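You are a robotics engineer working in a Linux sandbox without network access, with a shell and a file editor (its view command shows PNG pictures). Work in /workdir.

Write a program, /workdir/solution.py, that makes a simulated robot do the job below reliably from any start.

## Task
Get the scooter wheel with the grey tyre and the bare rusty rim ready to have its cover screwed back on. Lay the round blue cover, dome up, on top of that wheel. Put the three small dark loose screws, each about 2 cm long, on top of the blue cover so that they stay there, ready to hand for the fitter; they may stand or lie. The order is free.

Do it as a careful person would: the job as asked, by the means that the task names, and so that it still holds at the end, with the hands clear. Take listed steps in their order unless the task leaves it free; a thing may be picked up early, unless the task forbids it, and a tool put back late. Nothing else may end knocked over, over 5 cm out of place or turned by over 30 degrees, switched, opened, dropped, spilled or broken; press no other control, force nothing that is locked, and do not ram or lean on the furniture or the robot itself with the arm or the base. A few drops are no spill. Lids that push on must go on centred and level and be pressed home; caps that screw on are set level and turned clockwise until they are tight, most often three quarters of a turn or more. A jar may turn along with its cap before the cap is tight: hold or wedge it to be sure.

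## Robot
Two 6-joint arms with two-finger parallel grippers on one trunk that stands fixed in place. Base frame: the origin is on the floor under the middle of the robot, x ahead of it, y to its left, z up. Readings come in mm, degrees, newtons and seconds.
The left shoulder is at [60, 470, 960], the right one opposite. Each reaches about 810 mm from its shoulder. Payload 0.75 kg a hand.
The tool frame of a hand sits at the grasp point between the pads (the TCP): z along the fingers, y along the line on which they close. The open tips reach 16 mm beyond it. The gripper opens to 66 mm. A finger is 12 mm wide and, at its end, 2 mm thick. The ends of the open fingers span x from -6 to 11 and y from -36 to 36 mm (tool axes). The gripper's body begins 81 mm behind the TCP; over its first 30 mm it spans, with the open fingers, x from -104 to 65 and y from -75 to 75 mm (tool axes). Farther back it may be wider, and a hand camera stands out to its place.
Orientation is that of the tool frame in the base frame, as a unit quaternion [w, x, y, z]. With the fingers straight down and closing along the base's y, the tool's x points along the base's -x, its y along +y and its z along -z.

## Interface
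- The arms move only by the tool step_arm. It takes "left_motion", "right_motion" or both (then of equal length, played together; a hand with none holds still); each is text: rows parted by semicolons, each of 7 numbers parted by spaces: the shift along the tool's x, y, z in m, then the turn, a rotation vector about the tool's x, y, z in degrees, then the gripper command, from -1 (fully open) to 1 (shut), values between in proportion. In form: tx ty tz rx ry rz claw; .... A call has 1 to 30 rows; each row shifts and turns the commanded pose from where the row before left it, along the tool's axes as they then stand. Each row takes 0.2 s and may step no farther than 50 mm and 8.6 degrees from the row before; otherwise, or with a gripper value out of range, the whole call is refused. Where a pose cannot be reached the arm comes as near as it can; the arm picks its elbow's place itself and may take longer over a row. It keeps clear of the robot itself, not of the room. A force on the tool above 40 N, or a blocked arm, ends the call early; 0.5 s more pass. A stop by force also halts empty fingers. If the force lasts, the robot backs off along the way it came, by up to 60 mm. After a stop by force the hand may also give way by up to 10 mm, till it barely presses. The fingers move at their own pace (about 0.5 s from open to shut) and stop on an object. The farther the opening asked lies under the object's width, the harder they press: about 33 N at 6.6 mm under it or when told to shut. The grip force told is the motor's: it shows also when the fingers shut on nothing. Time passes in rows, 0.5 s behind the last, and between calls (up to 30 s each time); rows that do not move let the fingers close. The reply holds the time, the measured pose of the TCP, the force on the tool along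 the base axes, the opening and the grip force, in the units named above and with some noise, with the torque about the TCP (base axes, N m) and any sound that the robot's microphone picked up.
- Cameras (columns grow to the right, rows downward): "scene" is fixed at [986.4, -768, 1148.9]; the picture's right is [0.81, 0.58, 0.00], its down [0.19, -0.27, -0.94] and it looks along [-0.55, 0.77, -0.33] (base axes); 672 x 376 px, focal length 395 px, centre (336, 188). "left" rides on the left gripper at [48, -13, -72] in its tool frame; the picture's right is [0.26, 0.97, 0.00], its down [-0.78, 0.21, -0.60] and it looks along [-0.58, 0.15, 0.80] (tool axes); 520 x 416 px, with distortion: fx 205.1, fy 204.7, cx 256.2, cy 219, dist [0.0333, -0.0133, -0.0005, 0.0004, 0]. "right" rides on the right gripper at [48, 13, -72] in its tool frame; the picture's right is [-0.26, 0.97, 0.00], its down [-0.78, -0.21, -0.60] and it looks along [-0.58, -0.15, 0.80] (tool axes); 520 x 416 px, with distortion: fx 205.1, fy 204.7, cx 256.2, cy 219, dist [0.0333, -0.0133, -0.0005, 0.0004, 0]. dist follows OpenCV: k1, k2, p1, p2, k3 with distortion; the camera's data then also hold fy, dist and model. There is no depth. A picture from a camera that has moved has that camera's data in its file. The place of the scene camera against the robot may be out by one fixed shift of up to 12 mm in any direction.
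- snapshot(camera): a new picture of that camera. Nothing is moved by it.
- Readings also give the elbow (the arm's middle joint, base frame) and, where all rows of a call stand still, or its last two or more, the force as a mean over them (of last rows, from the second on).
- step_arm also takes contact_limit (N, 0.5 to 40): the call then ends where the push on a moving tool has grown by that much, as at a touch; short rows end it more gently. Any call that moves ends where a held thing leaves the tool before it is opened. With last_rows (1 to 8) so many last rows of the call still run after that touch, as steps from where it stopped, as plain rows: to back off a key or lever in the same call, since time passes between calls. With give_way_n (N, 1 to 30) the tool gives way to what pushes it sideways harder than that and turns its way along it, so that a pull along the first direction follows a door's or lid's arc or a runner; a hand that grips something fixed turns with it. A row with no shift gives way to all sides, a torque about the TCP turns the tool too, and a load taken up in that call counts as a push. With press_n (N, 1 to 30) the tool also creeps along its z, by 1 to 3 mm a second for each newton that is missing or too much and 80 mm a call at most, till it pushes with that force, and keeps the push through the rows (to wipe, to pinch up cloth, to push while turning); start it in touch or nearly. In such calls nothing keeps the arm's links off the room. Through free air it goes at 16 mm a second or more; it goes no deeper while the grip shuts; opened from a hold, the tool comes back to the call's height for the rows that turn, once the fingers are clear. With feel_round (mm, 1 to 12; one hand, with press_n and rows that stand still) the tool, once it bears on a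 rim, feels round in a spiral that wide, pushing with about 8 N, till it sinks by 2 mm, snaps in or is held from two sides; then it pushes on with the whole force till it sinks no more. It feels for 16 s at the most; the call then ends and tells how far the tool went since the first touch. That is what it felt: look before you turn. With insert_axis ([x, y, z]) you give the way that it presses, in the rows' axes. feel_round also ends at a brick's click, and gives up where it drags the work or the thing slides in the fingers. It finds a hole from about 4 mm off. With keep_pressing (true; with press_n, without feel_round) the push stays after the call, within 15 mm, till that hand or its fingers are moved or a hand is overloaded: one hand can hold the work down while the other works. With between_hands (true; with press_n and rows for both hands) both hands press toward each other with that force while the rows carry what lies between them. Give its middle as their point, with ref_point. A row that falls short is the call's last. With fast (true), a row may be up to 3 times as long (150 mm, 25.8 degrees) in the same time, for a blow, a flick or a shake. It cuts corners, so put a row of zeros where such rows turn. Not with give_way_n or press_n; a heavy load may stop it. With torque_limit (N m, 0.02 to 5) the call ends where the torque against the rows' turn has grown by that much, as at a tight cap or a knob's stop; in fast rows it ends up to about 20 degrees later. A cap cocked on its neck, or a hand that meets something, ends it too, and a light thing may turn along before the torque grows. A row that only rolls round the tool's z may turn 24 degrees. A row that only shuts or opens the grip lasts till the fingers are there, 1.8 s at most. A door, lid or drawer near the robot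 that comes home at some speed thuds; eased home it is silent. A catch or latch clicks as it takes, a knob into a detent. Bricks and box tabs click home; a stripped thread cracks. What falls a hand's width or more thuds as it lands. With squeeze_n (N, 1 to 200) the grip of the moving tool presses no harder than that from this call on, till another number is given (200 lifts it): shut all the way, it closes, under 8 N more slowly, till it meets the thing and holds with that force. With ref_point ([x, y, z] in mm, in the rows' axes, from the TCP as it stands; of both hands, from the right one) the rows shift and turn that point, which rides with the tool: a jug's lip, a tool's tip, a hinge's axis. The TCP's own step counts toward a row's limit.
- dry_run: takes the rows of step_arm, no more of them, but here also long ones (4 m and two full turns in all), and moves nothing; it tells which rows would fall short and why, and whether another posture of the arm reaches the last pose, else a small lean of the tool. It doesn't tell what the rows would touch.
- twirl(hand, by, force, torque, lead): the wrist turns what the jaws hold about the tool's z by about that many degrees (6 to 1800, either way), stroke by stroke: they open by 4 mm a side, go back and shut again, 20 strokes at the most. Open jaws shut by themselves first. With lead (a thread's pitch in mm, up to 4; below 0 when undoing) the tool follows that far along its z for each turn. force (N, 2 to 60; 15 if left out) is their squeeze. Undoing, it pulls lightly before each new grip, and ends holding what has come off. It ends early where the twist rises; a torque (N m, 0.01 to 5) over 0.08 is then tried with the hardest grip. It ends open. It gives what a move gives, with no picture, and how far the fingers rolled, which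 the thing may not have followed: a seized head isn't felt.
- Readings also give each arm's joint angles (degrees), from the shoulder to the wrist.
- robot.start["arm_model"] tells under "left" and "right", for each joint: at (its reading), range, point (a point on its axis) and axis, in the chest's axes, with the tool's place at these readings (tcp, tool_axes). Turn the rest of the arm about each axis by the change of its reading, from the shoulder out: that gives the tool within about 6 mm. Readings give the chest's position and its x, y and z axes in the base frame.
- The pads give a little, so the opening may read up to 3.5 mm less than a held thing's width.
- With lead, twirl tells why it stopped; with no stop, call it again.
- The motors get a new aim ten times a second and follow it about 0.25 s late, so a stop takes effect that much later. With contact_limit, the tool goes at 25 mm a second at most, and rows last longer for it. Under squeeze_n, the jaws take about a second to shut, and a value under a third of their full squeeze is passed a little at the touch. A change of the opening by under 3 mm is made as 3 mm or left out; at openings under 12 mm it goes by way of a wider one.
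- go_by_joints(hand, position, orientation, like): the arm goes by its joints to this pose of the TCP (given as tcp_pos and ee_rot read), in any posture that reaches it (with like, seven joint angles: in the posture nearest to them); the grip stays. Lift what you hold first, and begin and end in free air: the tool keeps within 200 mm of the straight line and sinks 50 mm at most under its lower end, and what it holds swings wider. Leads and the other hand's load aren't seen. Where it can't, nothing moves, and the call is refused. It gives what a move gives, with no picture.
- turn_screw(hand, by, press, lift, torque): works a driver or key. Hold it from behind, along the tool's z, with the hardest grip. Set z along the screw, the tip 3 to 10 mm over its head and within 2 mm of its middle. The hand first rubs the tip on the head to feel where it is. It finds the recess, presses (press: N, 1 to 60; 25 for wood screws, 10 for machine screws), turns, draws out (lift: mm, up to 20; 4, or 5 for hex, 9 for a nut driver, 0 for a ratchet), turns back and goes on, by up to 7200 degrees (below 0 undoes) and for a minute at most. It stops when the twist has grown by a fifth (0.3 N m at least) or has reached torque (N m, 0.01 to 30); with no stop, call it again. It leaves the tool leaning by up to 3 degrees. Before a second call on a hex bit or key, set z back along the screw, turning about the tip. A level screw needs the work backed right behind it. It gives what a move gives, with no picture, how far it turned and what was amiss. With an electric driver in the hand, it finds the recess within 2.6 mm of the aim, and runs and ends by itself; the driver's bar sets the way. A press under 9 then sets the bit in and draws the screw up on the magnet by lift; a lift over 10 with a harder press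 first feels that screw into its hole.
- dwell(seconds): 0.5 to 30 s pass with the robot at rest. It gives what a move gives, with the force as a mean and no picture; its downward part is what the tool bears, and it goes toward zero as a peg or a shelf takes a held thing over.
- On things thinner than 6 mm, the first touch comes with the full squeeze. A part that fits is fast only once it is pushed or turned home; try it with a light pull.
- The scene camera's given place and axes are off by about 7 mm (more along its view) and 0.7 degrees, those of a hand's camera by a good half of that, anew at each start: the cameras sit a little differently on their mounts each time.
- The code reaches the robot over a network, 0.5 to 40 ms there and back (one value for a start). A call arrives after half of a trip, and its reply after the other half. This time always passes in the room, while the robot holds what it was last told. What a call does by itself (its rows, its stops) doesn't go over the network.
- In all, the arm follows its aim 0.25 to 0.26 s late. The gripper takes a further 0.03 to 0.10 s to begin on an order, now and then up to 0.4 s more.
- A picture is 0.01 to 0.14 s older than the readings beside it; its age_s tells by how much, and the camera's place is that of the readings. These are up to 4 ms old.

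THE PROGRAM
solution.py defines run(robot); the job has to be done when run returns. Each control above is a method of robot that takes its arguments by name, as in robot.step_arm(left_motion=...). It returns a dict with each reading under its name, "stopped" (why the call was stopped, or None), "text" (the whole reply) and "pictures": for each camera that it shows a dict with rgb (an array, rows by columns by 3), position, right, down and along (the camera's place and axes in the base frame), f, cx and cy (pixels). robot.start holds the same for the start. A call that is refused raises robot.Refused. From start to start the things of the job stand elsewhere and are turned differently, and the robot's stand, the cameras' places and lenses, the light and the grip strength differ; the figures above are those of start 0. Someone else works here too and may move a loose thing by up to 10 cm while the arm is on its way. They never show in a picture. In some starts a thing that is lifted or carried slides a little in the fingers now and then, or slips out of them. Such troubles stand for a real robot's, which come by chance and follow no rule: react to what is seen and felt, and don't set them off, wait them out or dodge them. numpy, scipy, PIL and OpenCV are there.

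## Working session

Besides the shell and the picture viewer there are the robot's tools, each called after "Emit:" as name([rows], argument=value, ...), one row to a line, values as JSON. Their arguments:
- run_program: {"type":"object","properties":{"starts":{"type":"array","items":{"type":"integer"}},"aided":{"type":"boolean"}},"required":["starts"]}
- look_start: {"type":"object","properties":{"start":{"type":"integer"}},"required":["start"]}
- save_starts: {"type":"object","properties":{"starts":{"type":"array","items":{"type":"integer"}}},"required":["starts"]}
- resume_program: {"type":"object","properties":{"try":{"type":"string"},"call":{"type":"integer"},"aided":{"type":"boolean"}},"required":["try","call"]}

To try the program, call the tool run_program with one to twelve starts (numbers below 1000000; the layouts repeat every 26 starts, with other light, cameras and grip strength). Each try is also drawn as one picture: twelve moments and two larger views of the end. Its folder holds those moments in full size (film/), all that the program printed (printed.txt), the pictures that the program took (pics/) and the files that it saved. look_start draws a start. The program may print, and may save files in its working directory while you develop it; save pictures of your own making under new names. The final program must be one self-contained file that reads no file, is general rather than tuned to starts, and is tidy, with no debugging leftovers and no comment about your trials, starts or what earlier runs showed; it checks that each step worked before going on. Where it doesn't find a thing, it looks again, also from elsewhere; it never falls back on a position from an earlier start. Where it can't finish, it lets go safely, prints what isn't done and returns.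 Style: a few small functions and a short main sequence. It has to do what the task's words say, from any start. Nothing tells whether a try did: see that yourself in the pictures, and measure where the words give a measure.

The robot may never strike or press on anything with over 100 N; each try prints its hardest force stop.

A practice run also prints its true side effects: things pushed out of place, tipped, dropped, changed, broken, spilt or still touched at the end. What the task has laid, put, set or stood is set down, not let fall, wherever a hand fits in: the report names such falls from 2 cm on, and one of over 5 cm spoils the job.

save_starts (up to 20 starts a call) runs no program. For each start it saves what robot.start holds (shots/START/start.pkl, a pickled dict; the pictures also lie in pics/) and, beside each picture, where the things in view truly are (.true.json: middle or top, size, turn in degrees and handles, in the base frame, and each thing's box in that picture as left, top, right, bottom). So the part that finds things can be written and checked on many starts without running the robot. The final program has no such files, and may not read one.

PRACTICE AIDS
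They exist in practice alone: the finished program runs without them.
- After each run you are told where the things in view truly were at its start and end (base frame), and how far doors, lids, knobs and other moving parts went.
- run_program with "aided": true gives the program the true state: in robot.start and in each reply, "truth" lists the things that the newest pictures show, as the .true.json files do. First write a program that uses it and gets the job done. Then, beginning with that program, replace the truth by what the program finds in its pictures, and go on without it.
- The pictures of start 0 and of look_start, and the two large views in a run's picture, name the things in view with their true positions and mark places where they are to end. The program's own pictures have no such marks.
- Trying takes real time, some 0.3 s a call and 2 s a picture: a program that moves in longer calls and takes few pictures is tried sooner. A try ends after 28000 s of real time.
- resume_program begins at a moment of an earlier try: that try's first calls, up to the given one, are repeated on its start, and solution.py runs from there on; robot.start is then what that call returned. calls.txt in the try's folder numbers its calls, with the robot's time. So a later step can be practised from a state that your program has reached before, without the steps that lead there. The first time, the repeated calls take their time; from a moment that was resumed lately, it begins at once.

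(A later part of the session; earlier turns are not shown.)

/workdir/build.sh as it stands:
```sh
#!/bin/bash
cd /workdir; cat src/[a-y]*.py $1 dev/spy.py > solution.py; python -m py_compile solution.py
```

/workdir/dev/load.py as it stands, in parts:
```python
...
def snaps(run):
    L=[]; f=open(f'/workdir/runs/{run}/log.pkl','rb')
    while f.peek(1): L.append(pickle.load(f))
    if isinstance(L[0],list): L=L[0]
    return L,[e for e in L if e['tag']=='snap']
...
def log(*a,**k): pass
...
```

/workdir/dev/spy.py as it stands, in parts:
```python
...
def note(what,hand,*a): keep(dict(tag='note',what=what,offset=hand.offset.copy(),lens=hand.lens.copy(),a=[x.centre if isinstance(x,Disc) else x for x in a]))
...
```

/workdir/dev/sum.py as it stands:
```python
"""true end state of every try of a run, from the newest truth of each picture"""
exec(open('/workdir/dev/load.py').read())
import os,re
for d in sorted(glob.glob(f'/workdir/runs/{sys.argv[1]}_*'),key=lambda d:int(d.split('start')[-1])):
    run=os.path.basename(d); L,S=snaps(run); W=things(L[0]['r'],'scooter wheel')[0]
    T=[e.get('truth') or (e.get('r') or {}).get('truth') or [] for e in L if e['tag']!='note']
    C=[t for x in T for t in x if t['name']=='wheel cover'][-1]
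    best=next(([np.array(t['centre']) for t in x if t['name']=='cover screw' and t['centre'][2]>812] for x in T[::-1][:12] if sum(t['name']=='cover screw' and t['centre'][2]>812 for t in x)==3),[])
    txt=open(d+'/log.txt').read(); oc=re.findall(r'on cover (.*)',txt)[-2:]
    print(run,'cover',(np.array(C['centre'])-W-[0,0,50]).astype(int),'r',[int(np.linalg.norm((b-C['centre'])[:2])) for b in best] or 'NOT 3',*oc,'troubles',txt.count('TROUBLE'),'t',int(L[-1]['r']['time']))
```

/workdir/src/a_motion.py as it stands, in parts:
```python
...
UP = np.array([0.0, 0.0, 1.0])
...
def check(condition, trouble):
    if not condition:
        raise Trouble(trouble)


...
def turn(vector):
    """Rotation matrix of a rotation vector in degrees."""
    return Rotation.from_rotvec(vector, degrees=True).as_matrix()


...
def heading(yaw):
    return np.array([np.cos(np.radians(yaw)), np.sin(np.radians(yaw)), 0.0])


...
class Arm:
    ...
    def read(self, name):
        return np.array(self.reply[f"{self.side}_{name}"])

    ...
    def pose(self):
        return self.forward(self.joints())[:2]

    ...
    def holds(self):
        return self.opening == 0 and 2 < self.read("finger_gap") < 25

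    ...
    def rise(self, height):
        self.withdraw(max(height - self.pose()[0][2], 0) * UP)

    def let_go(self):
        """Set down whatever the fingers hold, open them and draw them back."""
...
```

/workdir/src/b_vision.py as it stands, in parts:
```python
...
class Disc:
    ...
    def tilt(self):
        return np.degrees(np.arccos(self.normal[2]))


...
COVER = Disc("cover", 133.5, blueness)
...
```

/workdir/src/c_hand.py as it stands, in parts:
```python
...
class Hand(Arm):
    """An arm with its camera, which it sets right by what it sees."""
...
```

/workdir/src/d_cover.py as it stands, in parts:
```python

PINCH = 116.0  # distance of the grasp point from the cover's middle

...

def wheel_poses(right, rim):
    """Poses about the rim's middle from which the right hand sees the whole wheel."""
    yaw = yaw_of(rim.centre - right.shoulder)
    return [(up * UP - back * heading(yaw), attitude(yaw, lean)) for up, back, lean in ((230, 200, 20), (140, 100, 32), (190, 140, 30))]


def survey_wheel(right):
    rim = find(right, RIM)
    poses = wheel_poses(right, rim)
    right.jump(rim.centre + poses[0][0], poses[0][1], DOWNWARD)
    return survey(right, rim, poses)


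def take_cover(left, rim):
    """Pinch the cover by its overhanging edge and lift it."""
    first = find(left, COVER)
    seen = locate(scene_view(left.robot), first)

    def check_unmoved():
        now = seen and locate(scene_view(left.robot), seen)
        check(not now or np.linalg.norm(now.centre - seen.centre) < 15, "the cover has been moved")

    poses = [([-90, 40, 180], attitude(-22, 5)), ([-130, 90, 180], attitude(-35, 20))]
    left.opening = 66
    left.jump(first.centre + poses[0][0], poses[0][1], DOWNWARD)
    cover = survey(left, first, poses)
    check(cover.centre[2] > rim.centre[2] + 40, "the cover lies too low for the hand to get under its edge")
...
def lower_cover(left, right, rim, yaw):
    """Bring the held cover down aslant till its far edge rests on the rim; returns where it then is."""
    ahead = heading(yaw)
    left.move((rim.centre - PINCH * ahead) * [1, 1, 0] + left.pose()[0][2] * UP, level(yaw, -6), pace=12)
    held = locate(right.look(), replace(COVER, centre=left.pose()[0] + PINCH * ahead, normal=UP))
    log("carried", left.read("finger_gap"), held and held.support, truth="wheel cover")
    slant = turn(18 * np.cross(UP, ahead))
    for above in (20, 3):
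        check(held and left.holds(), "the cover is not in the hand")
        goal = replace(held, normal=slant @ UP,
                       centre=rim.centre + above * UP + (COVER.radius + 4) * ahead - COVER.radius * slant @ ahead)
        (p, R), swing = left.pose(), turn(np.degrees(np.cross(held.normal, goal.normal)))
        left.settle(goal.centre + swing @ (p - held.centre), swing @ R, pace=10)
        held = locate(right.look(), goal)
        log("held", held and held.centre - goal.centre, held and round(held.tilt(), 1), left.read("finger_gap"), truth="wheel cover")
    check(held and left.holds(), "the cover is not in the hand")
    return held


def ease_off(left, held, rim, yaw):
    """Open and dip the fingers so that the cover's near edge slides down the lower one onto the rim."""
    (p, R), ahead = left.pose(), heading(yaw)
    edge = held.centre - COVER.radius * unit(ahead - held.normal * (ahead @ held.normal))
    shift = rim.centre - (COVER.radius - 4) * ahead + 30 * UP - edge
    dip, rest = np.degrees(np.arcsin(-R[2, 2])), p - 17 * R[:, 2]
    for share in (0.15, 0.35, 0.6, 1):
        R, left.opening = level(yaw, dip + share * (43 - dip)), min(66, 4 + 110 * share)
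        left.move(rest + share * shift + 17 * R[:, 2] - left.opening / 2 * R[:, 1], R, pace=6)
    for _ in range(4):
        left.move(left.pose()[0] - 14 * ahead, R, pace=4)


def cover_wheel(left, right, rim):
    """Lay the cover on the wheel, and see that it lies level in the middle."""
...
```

View /workdir/dev/z.png

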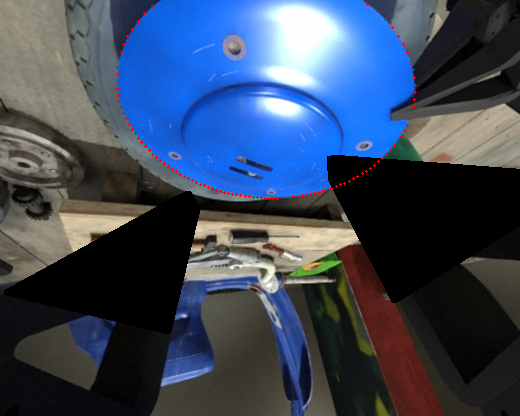

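```bash
cd /workdir && cat > dev/t45.py <<'E'
exec(open('dev/load.py').read())
import os
out=[]
for d in sorted(sum((glob.glob(f'runs/{p}_*') for p in sys.argv[1:]),[])):
    f=open(d+'/log.pkl','rb'); L=[]
    try:
        while f.peek(1) and len(L)<70: L.append(pickle.load(f))
    except Exception: continue
    if isinstance(L[0],list): L=L[0]
    held=[e['r'] for e in L[:70] if e['tag']=='step_arm' and 'left_motion' in e['kw'] and e['r']['left_grip_force']>10]
    if not held: continue
    rows=[]
    for r in held:
        T=[t for t in r.get('truth') or [] if t['name']=='wheel cover']
        if T: rows.append((T[0]['tilt'],r['left_finger_gap'],np.linalg.norm(np.array(T[0]['centre'])-r['left_tcp_pos'])))
    out.append((round(np.median([r['left_grip_force'] for r in held]),1),d[5:],[t for t,_,_ in rows][:8],[g for _,g,_ in rows][:8]))
for o in sorted(out): print(*o)
E
python dev/t45.py 018 019 020 021; python -c "
exec(open('dev/load.py').read())
L,S=snaps('021_start25')
print({t['name']:(t['centre'],t['size']) for e in L for t in (e.get('r') or {}).get('truth') or [] if t['name'] in('grease tin',)})"
```

```text
28.0 018_start30 [1, 9, 10, 10, 20, 20, 19, 18] [4.6, 6.1, 6.7, 6.7, 6.7, 6.7, 6.7, 6.7]
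28.1 019_start30 [0, 9, 9, 9, 19, 19, 19, 18] [4.9, 6.1, 6.1, 6.1, 6.4, 6.4, 6.4, 6.4]
29.1 021_start25 [1, 8, 16, 17, 24, 26, 27, 27] [5.0, 6.1, 6.3, 6.3, 7.3, 8.0, 8.2, 8.4]
29.2 018_start25 [1, 8, 8, 8, 20, 19, 19, 18] [4.6, 6.3, 6.3, 6.3, 6.3, 6.3, 6.3, 6.3]
31.0 021_start26 [0, 9, 10, 10, 19, 19, 18, 18] [4.8, 6.1, 6.5, 6.5, 6.5, 6.5, 6.5, 6.5]
32.0 020_start39 [0, 4, 6, 6, 19, 19, 18, 18] [4.8, 5.4, 5.4, 5.4, 5.4, 5.4, 5.4, 5.4]
32.2 021_start24 [1, 9, 10, 10, 19, 19, 19, 18] [4.5, 6.3, 6.3, 6.3, 6.3, 6.3, 6.3, 6.3]
32.8 018_start33 [0, 6, 6, 6, 20, 19, 19, 18] [4.8, 5.6, 5.6, 5.6, 5.6, 5.6, 5.6, 5.6]
32.9 018_start20 [1, 5, 6, 6, 20, 19, 19, 18] [4.9, 5.5, 5.6, 5.8, 5.8, 5.8, 5.8, 5.8]
32.9 020_start20 [1, 6, 6, 6, 19, 19, 19, 18] [4.8, 5.6, 5.6, 5.6, 5.6, 5.6, 5.6, 5.6]
32.9 021_start32 [1, 5, 5, 5, 20, 20, 19, 19] [4.6, 5.5, 5.5, 5.5, 5.8, 5.8, 5.8, 5.8]
33.0 018_start21 [0, 4, 12, 12, 19, 19, 19, 19] [4.9, 5.3, 6.5, 6.5, 6.5, 6.5, 6.5, 6.5]
33.0 019_start21 [0, 6, 11, 11, 19, 19, 19, 18] [4.6, 5.3, 6.5, 6.5, 6.5, 6.5, 6.5, 6.5]
33.0 019_start31 [2, 4, 4, 4, 20, 19, 19, 18] [4.4, 5.3, 5.3, 5.3, 5.4, 5.4, 5.4, 5.4]
33.0 020_start38 [1, 6, 7, 19, 19, 19, 18, 18] [4.4, 5.4, 5.4, 5.4, 5.8, 5.8, 5.8, 5.8]
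33.0 021_start27 [0, 7, 7, 7, 19, 19, 19, 18] [4.4, 5.5, 5.5, 5.5, 5.5, 5.5, 5.5, 5.5]
33.1 018_start18 [1, 6, 6, 6, 19, 18, 18, 18] [4.4, 5.5, 5.5, 5.5, 5.5, 5.5, 5.5, 5.5]
33.1 018_start31 [0, 3, 4, 4, 19, 19, 19, 18] [4.8, 5.1, 5.3, 5.3, 5.3, 5.3, 5.4, 5.4]
33.1 018_start32 [1, 5, 5, 5, 20, 20, 20, 19] [4.9, 5.5, 5.5, 5.5, 5.8, 5.8, 5.8, 5.8]
33.1 019_start32 [2, 5, 4, 5, 21, 21, 20, 20] [4.6, 5.5, 5.5, 5.5, 5.8, 5.8, 5.8, 5.8]
33.1 020_start35 [1, 6, 6, 6, 19, 19, 18, 18] [4.6, 5.5, 5.5, 5.5, 5.5, 5.5, 5.5, 5.5]
33.1 020_start36 [1, 5, 6, 6, 19, 19, 18, 18] [4.8, 5.4, 5.6, 5.6, 5.6, 5.6, 5.6, 5.6]
33.1 020_start37 [0, 3, 3, 3, 21, 20, 19, 19] [4.9, 5.1, 5.2, 5.3, 5.5, 5.5, 5.5, 5.5]
33.1 021_start28 [1, 4, 5, 5, 20, 19, 18, 18] [4.7, 5.2, 5.5, 5.5, 5.5, 5.5, 5.5, 5.5]
33.1 021_start34 [1, 4, 5, 6, 20, 19, 19, 19] [4.8, 5.4, 5.6, 5.6, 5.6, 5.6, 5.6, 5.6]
33.1 021_start37 [0, 2, 2, 2, 21, 20, 20, 19] [4.9, 4.9, 5.1, 5.1, 5.5, 5.5, 5.5, 5.5]
33.2 020_start21 [0, 5, 6, 6, 19, 19, 18, 18] [4.6, 5.3, 5.3, 5.3, 5.3, 5.3, 5.3, 5.3]
33.2 020_start34 [0, 5, 6, 6, 19, 19, 18, 18] [4.8, 5.6, 5.6, 5.6, 5.6, 5.6, 5.6, 5.6]
{'grease tin': ([600.0, 290.0, 809.0], [154.0, 154.0, 178.0])}
```

```bash
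cd /workdir && cp -r src src_old3 && python - <<'E'
def sub(f,a,b):
    s=open(f).read(); assert s.count(a)==1,(f,a,s.count(a)); open(f,'w').write(s.replace(a,b))
D='src/d_cover.py'
sub(D,'PINCH = 116.0','PINCH = 106.0')
sub(D,'* ahead + 30 * UP - edge','* ahead + 37 * UP - edge')
sub(D,'p - 17 * R[:, 2]\n','p - depth * R[:, 2]\n')
sub(D,'share * shift + 17 * R[:, 2]','share * shift + depth * R[:, 2]')
sub(D,'    (p, R), ahead = left.pose(), heading(yaw)\n','    (p, R), ahead, depth = left.pose(), heading(yaw), COVER.radius - PINCH\n')
sub(D,'left.pose()[0] - 14 * ahead','left.pose()[0] - 16 * ahead')
E
cat > dev/x_cover.py <<'E'


def experiment(robot):
    left, right = Hand(robot, "left"), Hand(robot, "right")
    try:
        rim = survey_wheel(right)
        note("x", right, rim)
        cover_wheel(left, right, rim)
    except Trouble as t:
        log("TROUBLE", t)
E
./build.sh dev/x_cover.py
```

```text
(no output)
```

Emit:
run_program(starts=[30,25,21,26], aided=true)

```text
start 30: the program ran to its end; ended at 82 s after 60 calls; force stops 0; side effects: none; picture: runs/022_start30/film.png
truly, at the start (base frame, mm): wheel cover middle [550.0, 290.0, 901.0], turned -90.0 degrees; scooter wheel middle [520.0, -20.0, 767.0], turned -90.0 degrees; cover screw middle [456.0, -275.0, 730.0], turned 1.0 degrees; cover screw middle [379.0, -285.0, 730.0], turned 83.0 degrees; cover screw middle [517.0, -392.0, 730.0], turned -34.0 degrees; spark plug middle [691.0, 601.0, 926.0], turned -90.0 degrees; old engine middle [736.0, 794.0, 852.0], turned -90.0 degrees
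truly, at the end (base frame, mm): wheel cover middle [519.0, -15.0, 817.0], turned -72.0 degrees; scooter wheel middle [520.0, -20.0, 767.0], turned -90.0 degrees; cover screw middle [456.0, -275.0, 730.0], turned 1.0 degrees; cover screw middle [379.0, -285.0, 730.0], turned 83.0 degrees; cover screw middle [517.0, -392.0, 730.0], turned -34.0 degrees; grease tin middle [550.0, 290.0, 809.0], turned -90.0 degrees; spark plug middle [691.0, 601.0, 926.0], turned -90.0 degrees; screwdriver middle [774.0, 115.0, 865.0], turned 6.0 degrees; hammer middle [836.0, -127.0, 861.0], turned -93.0 degrees

start 25: the program ran to its end; ended at 81 s after 55 calls; force stops 0; side effects: none; picture: runs/022_start25/film.png
truly, at the start (base frame, mm): wheel cover middle [600.0, 290.0, 901.0], turned -90.0 degrees; scooter wheel middle [570.0, -20.0, 767.0], turned -90.0 degrees; cover screw middle [526.0, -267.0, 730.0], turned -53.0 degrees; cover screw middle [480.0, -270.0, 730.0], turned -90.0 degrees; cover screw middle [562.0, -393.0, 730.0], turned 8.0 degrees; old engine middle [786.0, 794.0, 852.0], turned -90.0 degrees; spark plug middle [741.0, 601.0, 926.0], turned -90.0 degrees
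truly, at the end (base frame, mm): wheel cover middle [569.0, -16.0, 817.0], turned -70.0 degrees; scooter wheel middle [570.0, -20.0, 767.0], turned -90.0 degrees; cover screw middle [526.0, -267.0, 730.0], turned -53.0 degrees; cover screw middle [480.0, -270.0, 730.0], turned -90.0 degrees; cover screw middle [562.0, -393.0, 730.0], turned 8.0 degrees; grease tin middle [600.0, 290.0, 809.0], turned -90.0 degrees; screwdriver middle [824.0, 115.0, 865.0], turned 6.0 degrees; spark plug middle [741.0, 601.0, 926.0], turned -90.0 degrees; hammer middle [885.0, -127.0, 861.0], turned -93.0 degrees

start 21: the program ran to its end; ended at 80 s after 57 calls; force stops 0; side effects: none; picture: runs/022_start21/film.png
truly, at the start (base frame, mm): wheel cover middle [600.0, 340.0, 901.0], turned -90.0 degrees; scooter wheel middle [570.0, 30.0, 767.0], turned -90.0 degrees; cover screw middle [563.0, -231.0, 730.0], turned -37.0 degrees; cover screw middle [511.0, -227.0, 730.0], turned -37.0 degrees; cover screw middle [651.0, -282.0, 730.0], turned -7.0 degrees
truly, at the end (base frame, mm): wheel cover middle [567.0, 31.0, 817.0], turned -64.0 degrees; scooter wheel middle [570.0, 30.0, 767.0], turned -90.0 degrees; cover screw middle [563.0, -231.0, 730.0], turned -37.0 degrees; cover screw middle [511.0, -227.0, 730.0], turned -37.0 degrees; cover screw middle [651.0, -282.0, 730.0], turned -7.0 degrees; grease tin middle [600.0, 340.0, 809.0], turned -90.0 degrees; screwdriver middle [824.0, 165.0, 865.0], turned 6.0 degrees; hammer middle [886.0, -77.0, 861.0], turned -93.0 degrees

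start 26: the program ran to its end; ended at 84 s after 62 calls; force stops 0; side effects: none; picture: runs/022_start26/film.png
truly, at the start (base frame, mm): wheel cover middle [600.0, 240.0, 901.0], turned -90.0 degrees; scooter wheel middle [570.0, -70.0, 767.0], turned -90.0 degrees; cover screw middle [518.0, -319.0, 730.0], turned 62.0 degrees; cover screw middle [485.0, -344.0, 730.0], turned 30.0 degrees; cover screw middle [678.0, -394.0, 730.0], turned -140.0 degrees; old engine middle [786.0, 744.0, 852.0], turned -90.0 degrees; spark plug middle [741.0, 551.0, 926.0], turned -90.0 degrees
truly, at the end (base frame, mm): wheel cover middle [569.0, -67.0, 817.0], turned -73.0 degrees; scooter wheel middle [570.0, -70.0, 767.0], turned -90.0 degrees; cover screw middle [518.0, -319.0, 730.0], turned 62.0 degrees; cover screw middle [485.0, -344.0, 730.0], turned 30.0 degrees; cover screw middle [678.0, -394.0, 730.0], turned -140.0 degrees; spark plug middle [741.0, 551.0, 926.0], turned -90.0 degrees; grease tin middle [600.0, 240.0, 809.0], turned -90.0 degrees
```

```bash
cd /workdir && python dev/t45.py 022; cat > dev/t46.py <<'E'
exec(open('dev/load.py').read())
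for run in sys.argv[1:]:
  L,S=snaps(run); print(run); on=False
  for i,e in enumerate(L):
    if e['tag'] in('snap','note','start') or 'left_motion' not in e['kw']: continue
    r=e['r']; on|=r['left_grip_force']>10
    T=[(*[int(x) for x in t['centre']],t['tilt']) for t in r.get('truth') or [] if t['name']=='wheel cover']
    R=Rotation.from_quat(np.roll(r['left_ee_rot'],-1)).as_matrix()
    if on: print(i,r['time'],np.array(r['left_tcp_pos']).round(),'dip',round(np.degrees(np.arcsin(-R[2,2]))),r['left_finger_gap'],np.array(r['left_contact_force']).round(),T)
E
python dev/t46.py 022_start30
```

```text
27.9 022_start30 [0, 5, 4, 4, 19, 19, 18, 18] [4.9, 5.5, 5.5, 5.5, 5.5, 5.5, 5.5, 5.5]
28.9 022_start25 [1, 4, 4, 4, 19, 19, 19, 18] [4.8, 5.5, 5.5, 5.5, 5.5, 5.5, 5.5, 5.5]
31.1 022_start26 [1, 2, 3, 3, 19, 18, 17, 16] [4.8, 5.1, 5.1, 5.1, 5.1, 4.8, 4.8, 4.8]
33.1 022_start21 [0, 1, 5, 5, 19, 19, 18, 18] [4.9, 4.9, 5.7, 5.7, 5.7, 5.7, 5.7, 5.7]
022_start30
33 37.2 [ 497.  398.  894.] dip -8 4.9 [ 1. -0. -5.] [(550, 290, 901, 0)]
34 39.5 [ 495.  398.  933.] dip -7 5.5 [  9.   3. -18.] [(548, 289, 931, 5)]
35 46.1 [ 434.   54.  918.] dip -5 5.5 [-6. 12.  4.] [(506, -25, 923, 4)]
36 47.2 [ 433.   51.  918.] dip -5 5.5 [-7. 12.  4.] [(506, -28, 922, 4)]
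38 49.5 [ 458.   55.  881.] dip 10 5.5 [ -3.   1. -15.] [(532, -19, 857, 19)]
39 51.0 [ 457.   51.  892.] dip 9 5.5 [  2.  -3. -16.] [(530, -25, 870, 19)]
40 52.0 [ 457.   50.  895.] dip 9 5.5 [  5.  -5. -15.] [(530, -26, 874, 18)]
41 52.9 [ 457.   50.  898.] dip 9 5.5 [  4.  -3. -16.] [(530, -26, 877, 18)]
43 54.6 [ 457.   51.  880.] dip 9 5.5 [-7. 10.  5.] [(530, -25, 858, 19)]
44 55.5 [ 459.   51.  883.] dip 9 5.5 [ -1.   0. -14.] [(532, -25, 862, 18)]
45 56.4 [ 458.   49.  884.] dip 9 5.5 [ -1.   3. -13.] [(531, -27, 863, 18)]
46 57.4 [ 457.   51.  880.] dip 10 5.5 [ 1. -3.  2.] [(530, -24, 858, 19)]
47 58.3 [ 458.   52.  881.] dip 9 5.5 [-7.  7.  3.] [(531, -24, 860, 18)]
48 59.2 [ 460.   49.  884.] dip 9 5.5 [ -2.   1. -16.] [(533, -27, 863, 18)]
49 60.1 [ 458.   50.  882.] dip 9 5.5 [ 2. -2.  3.] [(531, -26, 861, 18)]
51 62.0 [ 459.   49.  889.] dip 13 20.9 [ -2.   0. -13.] [(531, -25, 858, 19)]
52 64.0 [ 458.   46.  882.] dip 21 43.5 [ -3.   1. -13.] [(527, -24, 847, 14)]
53 66.1 [ 460.   42.  876.] dip 29 66.1 [ -3.   1. -11.] [(525, -22, 841, 12)]
54 68.6 [ 457.   40.  847.] dip 43 66.1 [-10.  11.   3.] [(524, -20, 831, 7)]
55 70.5 [ 442.   47.  846.] dip 43 66.1 [ 11. -13. -11.] [(521, -19, 826, 5)]
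56 72.4 [ 431.   57.  848.] dip 43 66.1 [ 10. -12. -10.] [(520, -16, 823, 4)]
57 74.3 [ 417.   63.  852.] dip 42 66.1 [  9. -12.  -8.] [(519, -15, 817, 0)]
58 76.3 [ 405.   71.  855.] dip 43 66.1 [  9. -11.  -8.] [(519, -15, 817, 0)]
59 78.8 [ 399.   70.  986.] dip 43 66.1 [ 2. -3. -8.] [(519, -15, 817, 0)]
```

```bash
cd /workdir && python - <<'E'
def sub(f,a,b):
    s=open(f).read(); assert s.count(a)==1,(f,a,s.count(a)); open(f,'w').write(s.replace(a,b))
D='src/d_cover.py'
sub(D,'''    slant = turn(18 * np.cross(UP, ahead))
    for above in (20, 3):
        check(held and left.holds(), "the cover is not in the hand")
''','''    for above in (38, 18, 3):
        check(held and left.holds(), "the cover is not in the hand")
        p, R = left.pose()
        slant = turn(max(18, held.tilt() - dip_of(R) + 7) * np.cross(UP, ahead))
''')
sub(D,'''        (p, R), swing = left.pose(), turn(np.degrees(np.cross(held.normal, goal.normal)))
''','''        swing = turn(np.degrees(np.cross(held.normal, goal.normal)))
''')
sub(D,'''swing @ R, pace=10)''','''swing @ R, 1 + above / 10, pace=10)''')
sub(D,'dip, rest = np.degrees(np.arcsin(-R[2, 2])), p','dip, rest = dip_of(R), p')
sub(D,'''def wheel_poses''','''def dip_of(R):
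    return np.degrees(np.arcsin(-R[2, 2]))


def wheel_poses''')
sub(D,'''            take_cover(left, rim)
            ease_off(left, lower_cover(left, right, rim, yaw), rim, yaw)
        except Trouble as trouble:
            log("TROUBLE", trouble, truth="wheel cover")
            left.let_go()
''','''            if not left.holds():
                take_cover(left, rim)
            ease_off(left, lower_cover(left, right, rim, yaw), rim, yaw)
        except Trouble as trouble:
            log("TROUBLE", trouble, truth="wheel cover")
            if left.holds():
                left.rise(rim.centre[2] + 120)
                continue
            left.let_go()
''')
E
sed -e 's/    left, right = Hand/    global PINCH; PINCH = 123.0\n    left, right = Hand/' dev/x_cover.py > dev/x_cover2.py; ./build.sh dev/x_cover2.py
```

```text
(no output)
```

Emit:
run_program(starts=[30,25,26], aided=true)

```text
start 30: the program ran to its end; ended at 77 s after 56 calls; force stops 0; side effects: none; picture: runs/023_start30/film.png
truly, at the start (base frame, mm): wheel cover middle [550.0, 290.0, 901.0], turned -90.0 degrees; scooter wheel middle [520.0, -20.0, 767.0], turned -90.0 degrees; cover screw middle [456.0, -275.0, 730.0], turned 1.0 degrees; cover screw middle [379.0, -285.0, 730.0], turned 83.0 degrees; cover screw middle [517.0, -392.0, 730.0], turned -34.0 degrees; spark plug middle [691.0, 601.0, 926.0], turned -90.0 degrees; old engine middle [736.0, 794.0, 852.0], turned -90.0 degrees
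truly, at the end (base frame, mm): wheel cover middle [517.0, -16.0, 817.0], turned -61.0 degrees; scooter wheel middle [520.0, -20.0, 767.0], turned -90.0 degrees; cover screw middle [456.0, -275.0, 730.0], turned 1.0 degrees; cover screw middle [379.0, -285.0, 730.0], turned 83.0 degrees; cover screw middle [517.0, -392.0, 730.0], turned -34.0 degrees; grease tin middle [549.0, 290.0, 809.0], turned -90.0 degrees; spark plug middle [691.0, 601.0, 926.0], turned -90.0 degrees; screwdriver middle [774.0, 115.0, 865.0], turned 6.0 degrees; hammer middle [836.0, -127.0, 861.0], turned -93.0 degrees

start 25: the program ran to its end; ended at 82 s after 57 calls; force stops 0; side effects: none; picture: runs/023_start25/film.png
truly, at the start (base frame, mm): wheel cover middle [600.0, 290.0, 901.0], turned -90.0 degrees; scooter wheel middle [570.0, -20.0, 767.0], turned -90.0 degrees; cover screw middle [526.0, -267.0, 730.0], turned -53.0 degrees; cover screw middle [480.0, -270.0, 730.0], turned -90.0 degrees; cover screw middle [562.0, -393.0, 730.0], turned 8.0 degrees; old engine middle [786.0, 794.0, 852.0], turned -90.0 degrees; spark plug middle [741.0, 601.0, 926.0], turned -90.0 degrees
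truly, at the end (base frame, mm): wheel cover middle [569.0, -14.0, 817.0], turned -69.0 degrees; scooter wheel middle [570.0, -20.0, 767.0], turned -90.0 degrees; cover screw middle [526.0, -267.0, 730.0], turned -53.0 degrees; cover screw middle [480.0, -270.0, 730.0], turned -90.0 degrees; cover screw middle [562.0, -393.0, 730.0], turned 8.0 degrees; grease tin middle [600.0, 290.0, 809.0], turned -90.0 degrees; screwdriver middle [824.0, 115.0, 865.0], turned 6.0 degrees; spark plug middle [741.0, 601.0, 926.0], turned -90.0 degrees; hammer middle [885.0, -127.0, 861.0], turned -93.0 degrees

start 26: the program ran to its end; ended at 79 s after 57 calls; force stops 0; side effects: none; picture: runs/023_start26/film.png
truly, at the start (base frame, mm): wheel cover middle [600.0, 240.0, 901.0], turned -90.0 degrees; scooter wheel middle [570.0, -70.0, 767.0], turned -90.0 degrees; cover screw middle [518.0, -319.0, 730.0], turned 62.0 degrees; cover screw middle [485.0, -344.0, 730.0], turned 30.0 degrees; cover screw middle [678.0, -394.0, 730.0], turned -140.0 degrees; old engine middle [786.0, 744.0, 852.0], turned -90.0 degrees; spark plug middle [741.0, 551.0, 926.0], turned -90.0 degrees
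truly, at the end (base frame, mm): wheel cover middle [566.0, -66.0, 817.0], turned -66.0 degrees; scooter wheel middle [570.0, -70.0, 767.0], turned -90.0 degrees; cover screw middle [518.0, -319.0, 730.0], turned 62.0 degrees; cover screw middle [485.0, -344.0, 730.0], turned 30.0 degrees; cover screw middle [678.0, -394.0, 730.0], turned -140.0 degrees; spark plug middle [741.0, 551.0, 926.0], turned -90.0 degrees; grease tin middle [600.0, 240.0, 809.0], turned -90.0 degrees
```

```bash
cd /workdir && python dev/t45.py 023; python dev/t46.py 023_start30
```

```text
27.9 023_start30 [1, 11, 11, 11, 27, 27, 26, 26] [4.6, 6.4, 6.7, 6.7, 6.4, 6.4, 6.4, 6.4]
29.1 023_start25 [1, 10, 11, 11, 25, 24, 23, 23] [4.6, 6.1, 6.5, 6.5, 6.5, 6.5, 6.5, 6.5]
31.0 023_start26 [1, 10, 12, 12, 25, 24, 24, 24] [4.8, 6.1, 6.5, 6.5, 6.5, 6.5, 6.5, 6.5]
023_start30
31 34.7 [ 487.  411.  893.] dip -8 4.6 [-2.  1.  0.] [(550, 290, 901, 1)]
32 37.0 [ 486.  409.  932.] dip -7 6.4 [ 10.   0. -18.] [(549, 288, 917, 11)]
33 43.5 [ 416.   63.  918.] dip -5 6.7 [-6. 12.  3.] [(512, -5, 909, 11)]
34 44.7 [ 416.   59.  918.] dip -5 6.7 [-4. 11.  4.] [(512, -9, 908, 11)]
36 46.8 [ 439.   38.  919.] dip 9 6.4 [ -1.   0. -17.] [(536, -23, 874, 27)]
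37 48.5 [ 441.   37.  932.] dip 8 6.4 [  1.  -0. -16.] [(539, -26, 889, 27)]
38 49.5 [ 440.   37.  936.] dip 7 6.4 [  8. -16. -14.] [(538, -27, 894, 26)]
39 50.4 [ 440.   37.  937.] dip 7 6.4 [  6. -12. -14.] [(538, -27, 896, 26)]
41 51.5 [ 437.   34.  926.] dip 7 6.4 [-5. 13.  3.] [(534, -31, 885, 26)]
42 52.6 [ 440.   34.  933.] dip 7 6.4 [ -0.  -0. -16.] [(538, -30, 892, 25)]
44 54.3 [ 441.   35.  918.] dip 7 6.4 [-6. 10.  4.] [(539, -29, 877, 25)]
45 55.2 [ 440.   34.  919.] dip 7 6.4 [  1.   0. -16.] [(538, -30, 879, 25)]
47 57.2 [ 438.   31.  926.] dip 11 20.6 [ -1.  -1. -13.] [(536, -30, 873, 27)]
48 59.3 [ 435.   30.  913.] dip 19 42.9 [ -0.  -3. -12.] [(530, -27, 861, 21)]
49 61.4 [ 437.   32.  898.] dip 28 66.1 [-10.  11.   2.] [(527, -22, 848, 15)]
50 64.2 [ 431.   29.  857.] dip 43 66.1 [-7. 11.  4.] [(522, -20, 830, 7)]
51 66.1 [ 419.   38.  858.] dip 43 66.1 [ 10. -14. -11.] [(518, -17, 826, 6)]
52 68.0 [ 406.   46.  862.] dip 43 66.1 [ 10. -13.  -8.] [(517, -16, 817, 0)]
53 69.9 [ 393.   54.  865.] dip 43 66.1 [  9. -12.  -7.] [(517, -16, 817, 0)]
54 71.8 [ 379.   61.  867.] dip 43 66.1 [  9. -12.  -7.] [(517, -16, 817, 0)]
55 74.2 [ 373.   58.  986.] dip 44 66.1 [ 1. -1. -9.] [(517, -16, 817, 0)]
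```

```bash
cd /workdir && ./build.sh
```

```text
(no output)
```

Emit:
run_program(starts=[104,105,106,107,108,109,110,111,112], aided=true)

```text
start 104: the program ran to its end; ended at 393 s after 272 calls; force stops 0; side effects: none; picture: runs/024_start104/film.png
truly, at the start (base frame, mm): wheel cover middle [600.0, 240.0, 901.0], turned -90.0 degrees; scooter wheel middle [570.0, -70.0, 767.0], turned -90.0 degrees; cover screw middle [518.0, -319.0, 730.0], turned 62.0 degrees; cover screw middle [485.0, -344.0, 730.0], turned 30.0 degrees; cover screw middle [678.0, -394.0, 730.0], turned -140.0 degrees; old engine middle [786.0, 744.0, 852.0], turned -90.0 degrees; spark plug middle [741.0, 551.0, 926.0], turned -90.0 degrees
truly, at the end (base frame, mm): wheel cover middle [568.0, -67.0, 817.0], turned -72.0 degrees; scooter wheel middle [570.0, -70.0, 767.0], turned -90.0 degrees; cover screw middle [536.0, -62.0, 830.0], turned -81.0 degrees; cover screw middle [541.0, -85.0, 830.0], turned -61.0 degrees; cover screw middle [552.0, -109.0, 829.0], turned -41.0 degrees; spark plug middle [741.0, 551.0, 926.0], turned -90.0 degrees; grease tin middle [600.0, 240.0, 809.0], turned -90.0 degrees; clutch cover middle [556.0, -667.0, 740.0], turned -90.0 degrees
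truly, parts that move: wheel axle turns from 0 (shut) to 360 (open) degrees: 0 at the start, 0 to 0 on the way, 0 at the end

start 105: the program ran to its end; ended at 344 s after 256 calls; force stops 0; side effects: none; picture: runs/024_start105/film.png
truly, at the start (base frame, mm): wheel cover middle [600.0, 290.0, 901.0], turned -90.0 degrees; scooter wheel middle [570.0, -20.0, 767.0], turned -90.0 degrees; cover screw middle [584.0, -294.0, 730.0], turned -3.0 degrees; cover screw middle [469.0, -266.0, 730.0], turned 34.0 degrees; cover screw middle [692.0, -338.0, 730.0], turned -160.0 degrees; spark plug middle [741.0, 601.0, 926.0], turned -90.0 degrees; old engine middle [786.0, 794.0, 852.0], turned -90.0 degrees
truly, at the end (base frame, mm): wheel cover middle [569.0, -16.0, 817.0], turned -69.0 degrees; scooter wheel middle [570.0, -20.0, 767.0], turned -90.0 degrees; cover screw middle [541.0, -35.0, 829.0], turned 92.0 degrees; cover screw middle [544.0, -54.0, 829.0], turned -45.0 degrees; grease tin middle [600.0, 290.0, 809.0], turned -90.0 degrees; clutch cover middle [556.0, -617.0, 740.0], turned -90.0 degrees; spark plug middle [741.0, 601.0, 926.0], turned -90.0 degrees
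truly, parts that move: wheel axle turns from 0 (shut) to 360 (open) degrees: 0 at the start, 0 to 0 on the way, 0 at the end

start 106: the program ran to its end; ended at 405 s after 275 calls; force stops 0; side effects: none; picture: runs/024_start106/film.png
truly, at the start (base frame, mm): wheel cover middle [500.0, 240.0, 901.0], turned -90.0 degrees; scooter wheel middle [470.0, -70.0, 767.0], turned -90.0 degrees; cover screw middle [420.0, -310.0, 730.0], turned -108.0 degrees; cover screw middle [345.0, -319.0, 730.0], turned -91.0 degrees; cover screw middle [466.0, -419.0, 730.0], turned 93.0 degrees; grease tin middle [500.0, 240.0, 809.0], turned -90.0 degrees; screwdriver middle [724.0, 65.0, 865.0], turned 6.0 degrees
truly, at the end (base frame, mm): wheel cover middle [470.0, -70.0, 820.0], turned -78.0 degrees; scooter wheel middle [470.0, -70.0, 767.0], turned -90.0 degrees; cover screw middle [437.0, -44.0, 833.0], turned -138.0 degrees; cover screw middle [448.0, -105.0, 832.0], turned 117.0 degrees; cover screw middle [439.0, -81.0, 833.0], turned 109.0 degrees; spark plug middle [641.0, 551.0, 926.0], turned -90.0 degrees; grease tin middle [500.0, 240.0, 809.0], turned -90.0 degrees; clutch cover middle [456.0, -667.0, 740.0], turned -90.0 degrees
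truly, parts that move: wheel axle turns from 0 (shut) to 360 (open) degrees: 0 at the start, 0 to 0 on the way, 0 at the end
TROUBLE the screw is not where it was seen
TROUBLE !! 389.8 None ['heard: snap']

start 107: the program ran to its end; ended at 340 s after 247 calls; force stops 0; side effects: none; picture: runs/024_start107/film.png
truly, at the start (base frame, mm): wheel cover middle [550.0, 340.0, 901.0], turned -90.0 degrees; scooter wheel middle [520.0, 30.0, 767.0], turned -90.0 degrees; cover screw middle [464.0, -218.0, 730.0], turned -165.0 degrees; cover screw middle [432.0, -213.0, 730.0], turned -40.0 degrees; cover screw middle [522.0, -285.0, 730.0], turned 138.0 degrees; spark plug middle [691.0, 651.0, 926.0], turned -90.0 degrees; old engine middle [736.0, 844.0, 852.0], turned -90.0 degrees
truly, at the end (base frame, mm): wheel cover middle [517.0, 33.0, 817.0], turned -70.0 degrees; scooter wheel middle [520.0, 30.0, 767.0], turned -90.0 degrees; cover screw middle [497.0, -6.0, 829.0], turned -54.0 degrees; cover screw middle [488.0, 14.0, 829.0], turned -57.0 degrees; cover screw middle [475.0, 38.0, 829.0], turned 98.0 degrees; grease tin middle [550.0, 340.0, 809.0], turned -90.0 degrees; clutch cover middle [506.0, -567.0, 740.0], turned -90.0 degrees; spark plug middle [691.0, 651.0, 926.0], turned -90.0 degrees; clutch bell middle [509.0, -687.0, 740.0], turned -90.0 degrees
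truly, parts that move: wheel axle turns from 0 (shut) to 360 (open) degrees: 0 at the start, 0 to 0 on the way, 0 at the end

start 108: the program ran to its end; ended at 401 s after 275 calls; force stops 0; side effects: none; picture: runs/024_start108/film.png
truly, at the start (base frame, mm): wheel cover middle [550.0, 290.0, 901.0], turned -90.0 degrees; scooter wheel middle [520.0, -20.0, 767.0], turned -90.0 degrees; cover screw middle [456.0, -275.0, 730.0], turned 0.0 degrees; cover screw middle [379.0, -285.0, 730.0], turned 83.0 degrees; cover screw middle [517.0, -392.0, 730.0], turned -34.0 degrees; spark plug middle [691.0, 601.0, 926.0], turned -90.0 degrees; old engine middle [736.0, 794.0, 852.0], turned -90.0 degrees
truly, at the end (base frame, mm): wheel cover middle [518.0, -17.0, 817.0], turned -72.0 degrees; scooter wheel middle [520.0, -20.0, 767.0], turned -90.0 degrees; cover screw middle [532.0, 22.0, 830.0], turned -30.0 degrees; grease tin middle [550.0, 290.0, 809.0], turned -90.0 degrees; spark plug middle [691.0, 601.0, 926.0], turned -90.0 degrees; clutch cover middle [506.0, -617.0, 740.0], turned -90.0 degrees
truly, parts that move: wheel axle turns from 0 (shut) to 360 (open) degrees: 0 at the start, 0 to 0 on the way, 0 at the end
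TROUBLE the screw is not where it was seen

start 109: the program ran to its end; ended at 400 s after 292 calls; force stops 0; side effects: none; picture: runs/024_start109/film.png
truly, at the start (base frame, mm): wheel cover middle [550.0, 340.0, 901.0], turned -90.0 degrees; scooter wheel middle [520.0, 30.0, 767.0], turned -90.0 degrees; cover screw middle [474.0, -223.0, 730.0], turned -5.0 degrees; cover screw middle [381.0, -235.0, 730.0], turned -51.0 degrees; cover screw middle [546.0, -300.0, 730.0], turned -104.0 degrees; spark plug middle [691.0, 651.0, 926.0], turned -90.0 degrees; old engine middle [736.0, 844.0, 852.0], turned -90.0 degrees
truly, at the end (base frame, mm): wheel cover middle [517.0, 32.0, 817.0], turned -68.0 degrees; scooter wheel middle [520.0, 30.0, 767.0], turned -90.0 degrees; grease tin middle [550.0, 340.0, 809.0], turned -90.0 degrees; clutch cover middle [506.0, -567.0, 740.0], turned -90.0 degrees; spark plug middle [691.0, 651.0, 926.0], turned -90.0 degrees; clutch bell middle [509.0, -686.0, 740.0], turned -90.0 degrees
truly, parts that move: wheel axle turns from 0 (shut) to 360 (open) degrees: 0 at the start, 0 to 0 on the way, 0 at the end
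TROUBLE the fingers missed the screw

start 110: the program ran to its end; ended at 344 s after 251 calls; force stops 0; side effects: none; picture: runs/024_start110/film.png
truly, at the start (base frame, mm): wheel cover middle [600.0, 340.0, 901.0], turned -90.0 degrees; scooter wheel middle [570.0, 30.0, 767.0], turned -90.0 degrees; cover screw middle [575.0, -220.0, 730.0], turned -23.0 degrees; cover screw middle [486.0, -211.0, 730.0], turned 69.0 degrees; cover screw middle [613.0, -287.0, 730.0], turned 160.0 degrees; spark plug middle [741.0, 651.0, 926.0], turned -90.0 degrees; old engine middle [786.0, 844.0, 852.0], turned -90.0 degrees
truly, at the end (base frame, mm): wheel cover middle [567.0, 32.0, 817.0], turned -66.0 degrees; scooter wheel middle [570.0, 30.0, 767.0], turned -90.0 degrees; cover screw middle [555.0, -16.0, 829.0], turned -32.0 degrees; cover screw middle [539.0, 11.0, 829.0], turned 109.0 degrees; cover screw middle [531.0, 34.0, 830.0], turned 114.0 degrees; grease tin middle [600.0, 340.0, 809.0], turned -90.0 degrees; clutch cover middle [556.0, -567.0, 740.0], turned -90.0 degrees; spark plug middle [741.0, 651.0, 926.0], turned -90.0 degrees

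start 111: the program ran to its end; ended at 337 s after 249 calls; force stops 0; side effects: none; picture: runs/024_start111/film.png
truly, at the start (base frame, mm): wheel cover middle [550.0, 340.0, 901.0], turned -90.0 degrees; scooter wheel middle [520.0, 30.0, 767.0], turned -90.0 degrees; cover screw middle [516.0, -233.0, 730.0], turned 141.0 degrees; cover screw middle [442.0, -210.0, 730.0], turned -170.0 degrees; cover screw middle [592.0, -287.0, 730.0], turned 142.0 degrees; spark plug middle [691.0, 651.0, 926.0], turned -90.0 degrees; old engine middle [736.0, 844.0, 852.0], turned -90.0 degrees
truly, at the end (base frame, mm): wheel cover middle [517.0, 31.0, 817.0], turned -69.0 degrees; scooter wheel middle [520.0, 30.0, 767.0], turned -90.0 degrees; cover screw middle [487.0, 19.0, 830.0], turned 122.0 degrees; cover screw middle [534.0, -22.0, 828.0], turned -175.0 degrees; cover screw middle [496.0, -5.0, 829.0], turned 150.0 degrees; grease tin middle [550.0, 340.0, 809.0], turned -90.0 degrees; clutch cover middle [506.0, -567.0, 740.0], turned -90.0 degrees; spark plug middle [691.0, 651.0, 926.0], turned -90.0 degrees; clutch bell middle [509.0, -687.0, 740.0], turned -90.0 degrees
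truly, parts that move: wheel axle turns from 0 (shut) to 360 (open) degrees: 0 at the start, 0 to 0 on the way, 0 at the end

start 112: the program ran to its end; ended at 342 s after 247 calls; force stops 0; side effects: none; picture: runs/024_start112/film.png
truly, at the start (base frame, mm): wheel cover middle [550.0, 290.0, 901.0], turned -90.0 degrees; scooter wheel middle [520.0, -20.0, 767.0], turned -90.0 degrees; cover screw middle [499.0, -310.0, 730.0], turned 95.0 degrees; cover screw middle [449.0, -332.0, 730.0], turned -154.0 degrees; cover screw middle [639.0, -358.0, 730.0], turned -125.0 degrees; spark plug middle [691.0, 601.0, 926.0], turned -90.0 degrees; old engine middle [736.0, 794.0, 852.0], turned -90.0 degrees
truly, at the end (base frame, mm): wheel cover middle [520.0, -16.0, 817.0], turned -72.0 degrees; scooter wheel middle [520.0, -20.0, 767.0], turned -90.0 degrees; grease tin middle [550.0, 290.0, 809.0], turned -90.0 degrees; spark plug middle [691.0, 601.0, 926.0], turned -90.0 degrees; clutch cover middle [506.0, -617.0, 740.0], turned -90.0 degrees
truly, parts that move: wheel axle turns from 0 (shut) to 360 (open) degrees: 0 at the start, 0 to 0 on the way, 0 at the end
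```

```bash
cd /workdir && python dev/sum.py 024; grep -B7 -A12 TROUBLE runs/024_start109/log.txt | cut -c1-150; grep -c "hover 95" runs/024_start104/log.txt; grep "loose" runs/024_start104/log.txt
```

```text
024_start104 cover [-2  3  0] r [32, 32, 44] [103  76 103] [115 115  95] troubles 0 t 392
024_start105 cover [-1  4  0] r [39, 33, 45] [123  92 129] [162 160 166] troubles 0 t 343
024_start106 cover [ 0  0  3] r [42, 41, 32] [ 18 219 171 226  36] [239 234 229] troubles 2 t 404
024_start107 cover [-3  3  0] r [43, 34, 42] [162 125 150] [194 199 192] troubles 0 t 339
024_start108 cover [-2  3  0] r [41, 34, 34] [151 202 202] [227 224 233] troubles 1 t 401
024_start109 cover [-3  2  0] r [47, 33, 43] [187 135 183] [202 199 221] troubles 1 t 400
024_start110 cover [-3  2  0] r [49, 35, 36] [243 185 212] [215 240 253] troubles 0 t 344
024_start111 cover [-3  1  0] r [32, 55, 41] [201 178 150] [176 210 215] troubles 0 t 337
024_start112 cover [ 0  4  0] r [32, 39, 40] [109 109 142] [154 163 140] troubles 0 t 342
[83]  grasp 51 16 15.13
[86]   hover 95 0.86 | [474, -223, 730] tilt 0 yaw -5.0
[88]   hover 45 0.88 | [474, -223, 730] tilt 0 yaw -5.0
[93]   bench 8.5 | [474, -223, 730] tilt 0 yaw -5.0
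[94]   align 0.71 [  9.1   2.1 -10.9] | [474, -223, 730] tilt 0 yaw -5.0
[100]   align 0.78 [ 1.3  1.6 -0.1] | [474, -223, 730] tilt 0 yaw -5.0
[101]   grip 0.0 0 | [476, -223, 730] tilt 9 yaw -4.0
[102] TROUBLE the fingers missed the screw
[111] on cover []
[111] on cover []
[130] loose [(72, 'S', 0), (71, 'S', 1), (52, 'S', 2)]
[130]  grasp 46 8 15.21
[133]   hover 95 0.85 | [381, -235, 730] tilt 0 yaw -51.0
[135]   hover 45 0.88 | [381, -235, 730] tilt 0 yaw -51.0
[143]   bench -0.99 | [381, -235, 730] tilt 0 yaw -51.0
[144]   align 0.84 [ 0.5  0.1 -8. ] | [381, -235, 730] tilt 0 yaw -51.0
[149]   align 0.86 [1.  0.9 0.7] | [381, -235, 730] tilt 0 yaw -51.0
[150]   grip 10.6 0 | [383, -236, 730] tilt 2 yaw -53.0
[163]   down [-1.1 -0.2 -1.4] 10.6 [481.7  12.7 847.6] 28 48 [-57.4  22.2  76.4] | [492, 19, 835] tilt 46 yaw -71.0
[166]   left | [488, 16, 829] tilt 85 yaw -65.0
3
[84] loose [(68, 'S', 3), (67, 'S', 4), (50, 'S', 4)]
[146] loose [(69, 'S', 4), (51, 'S', 4)]
[212] loose [(50, 'S', 4)]
[212] loose [(50, 'S', 4), (39, 'L', 73)]
[231] loose [(54, 'S', 4)]
```

```bash
cd /workdir && cat > dev/t47.py <<'E'
exec(open('dev/load.py').read())
L,S=snaps(sys.argv[1])
for i in range(int(sys.argv[2]),int(sys.argv[3])):
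    e=L[i]
    if e['tag'] in('snap','note','start'): continue
    r=e['r']; print(i,r['time'],np.array(r['right_tcp_pos']),np.array(r['right_joint angles'])[[0,1,3,4,5,6]],np.array(r['right_contact_force']).round())
E
python dev/t47.py 024_start109 87 101; python dev/t47.py 024_start109 134 144;  grep -h "  bench" runs/02[014]_*/log.txt | awk '{print int($3+100.5)-100}' | sort -n | uniq -c | tr '\n' ';'
```

```text
88 117.5 [ 471.5 -225.9  762.5] [ 28.3  34.5 102.9  12.8  26.9 -30.5] [-11.  -7.   5.]
89 119.6 [ 476.6 -221.5  749.8] [ 28.3  37.  101.1  14.4  26.1 -32. ] [-6. -3.  5.]
90 120.9 [ 477.  -221.2  749.9] [ 28.3  37.  101.1  14.6  26.  -32.1] [-3. -1.  5.]
91 122.3 [ 477.9 -221.3  748.2] [ 28.2  37.3 101.1  14.9  25.5 -32.6] [-1. -0.  6.]
92 123.2 [ 477.7 -221.6  747.8] [ 28.2  37.3 101.1  14.8  25.6 -32.1] [-3. -1.  1.]
94 125.2 [ 465.7 -229.8  759.7] [ 28.1  34.2 104.1  13.4  26.7 -31.1] [ 12.   7. -10.]
95 126.2 [ 467.1 -229.7  762.2] [ 28.   33.9 103.8  13.4  27.2 -31.3] [-4. -0. -9.]
96 127.2 [ 468.8 -228.7  763.3] [ 27.9  33.9 103.7  13.8  27.  -31.3] [-1.  1. -7.]
97 129.1 [ 470.8 -229.1  758.4] [ 27.8  34.7 103.5  13.9  26.  -32. ] [-4. -2.  5.]
98 130.3 [ 471.2 -229.4  756. ] [ 27.8  35.1 103.5  13.9  25.7 -32.1] [-3. -3.  6.]
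100 132.3 [ 472.1 -228.4  757.1] [ 27.8  35.  103.5  14.2  25.4 -32.3] [-0.  1.  7.]
135 176.6 [ 381.5 -234.4  763.1] [ 35.5  26.6 116.9   3.3  27.1 -11.2] [-10.  -7.   5.]
136 178.8 [ 382.1 -232.4  749.4] [ 35.6  29.1 116.3   4.   25.5 -10.9] [-10.  -6.   6.]
137 180.1 [ 382.7 -232.9  745.6] [ 35.5  29.7 116.3   4.   24.9 -11.1] [-8. -6.  6.]
138 181.5 [ 382.6 -232.7  743.4] [ 35.5  30.  116.2   4.1  24.6 -11.1] [-8. -6.  6.]
139 182.8 [ 382.9 -232.6  740.4] [ 35.5  30.5 116.1   4.2  24.1 -11.2] [-8. -5.  7.]
140 184.2 [ 383.7 -232.   739.2] [ 35.4  30.8 116.1   4.3  23.6 -11.3] [-4. -1.  6.]
141 185.5 [ 384.2 -232.   737.5] [ 35.4  31.  116.1   4.5  23.3 -11.5] [-6. -4. 13.]
142 186.6 [ 384.3 -232.   737.6] [ 35.4  31.  116.1   4.4  23.3 -11. ] [-8. -4.  8.]
      1 -7;      2 -6;      2 -5;      4 -4;     13 -3;     21 -2;     19 -1;     10 0;      4 1;      1 9;
```

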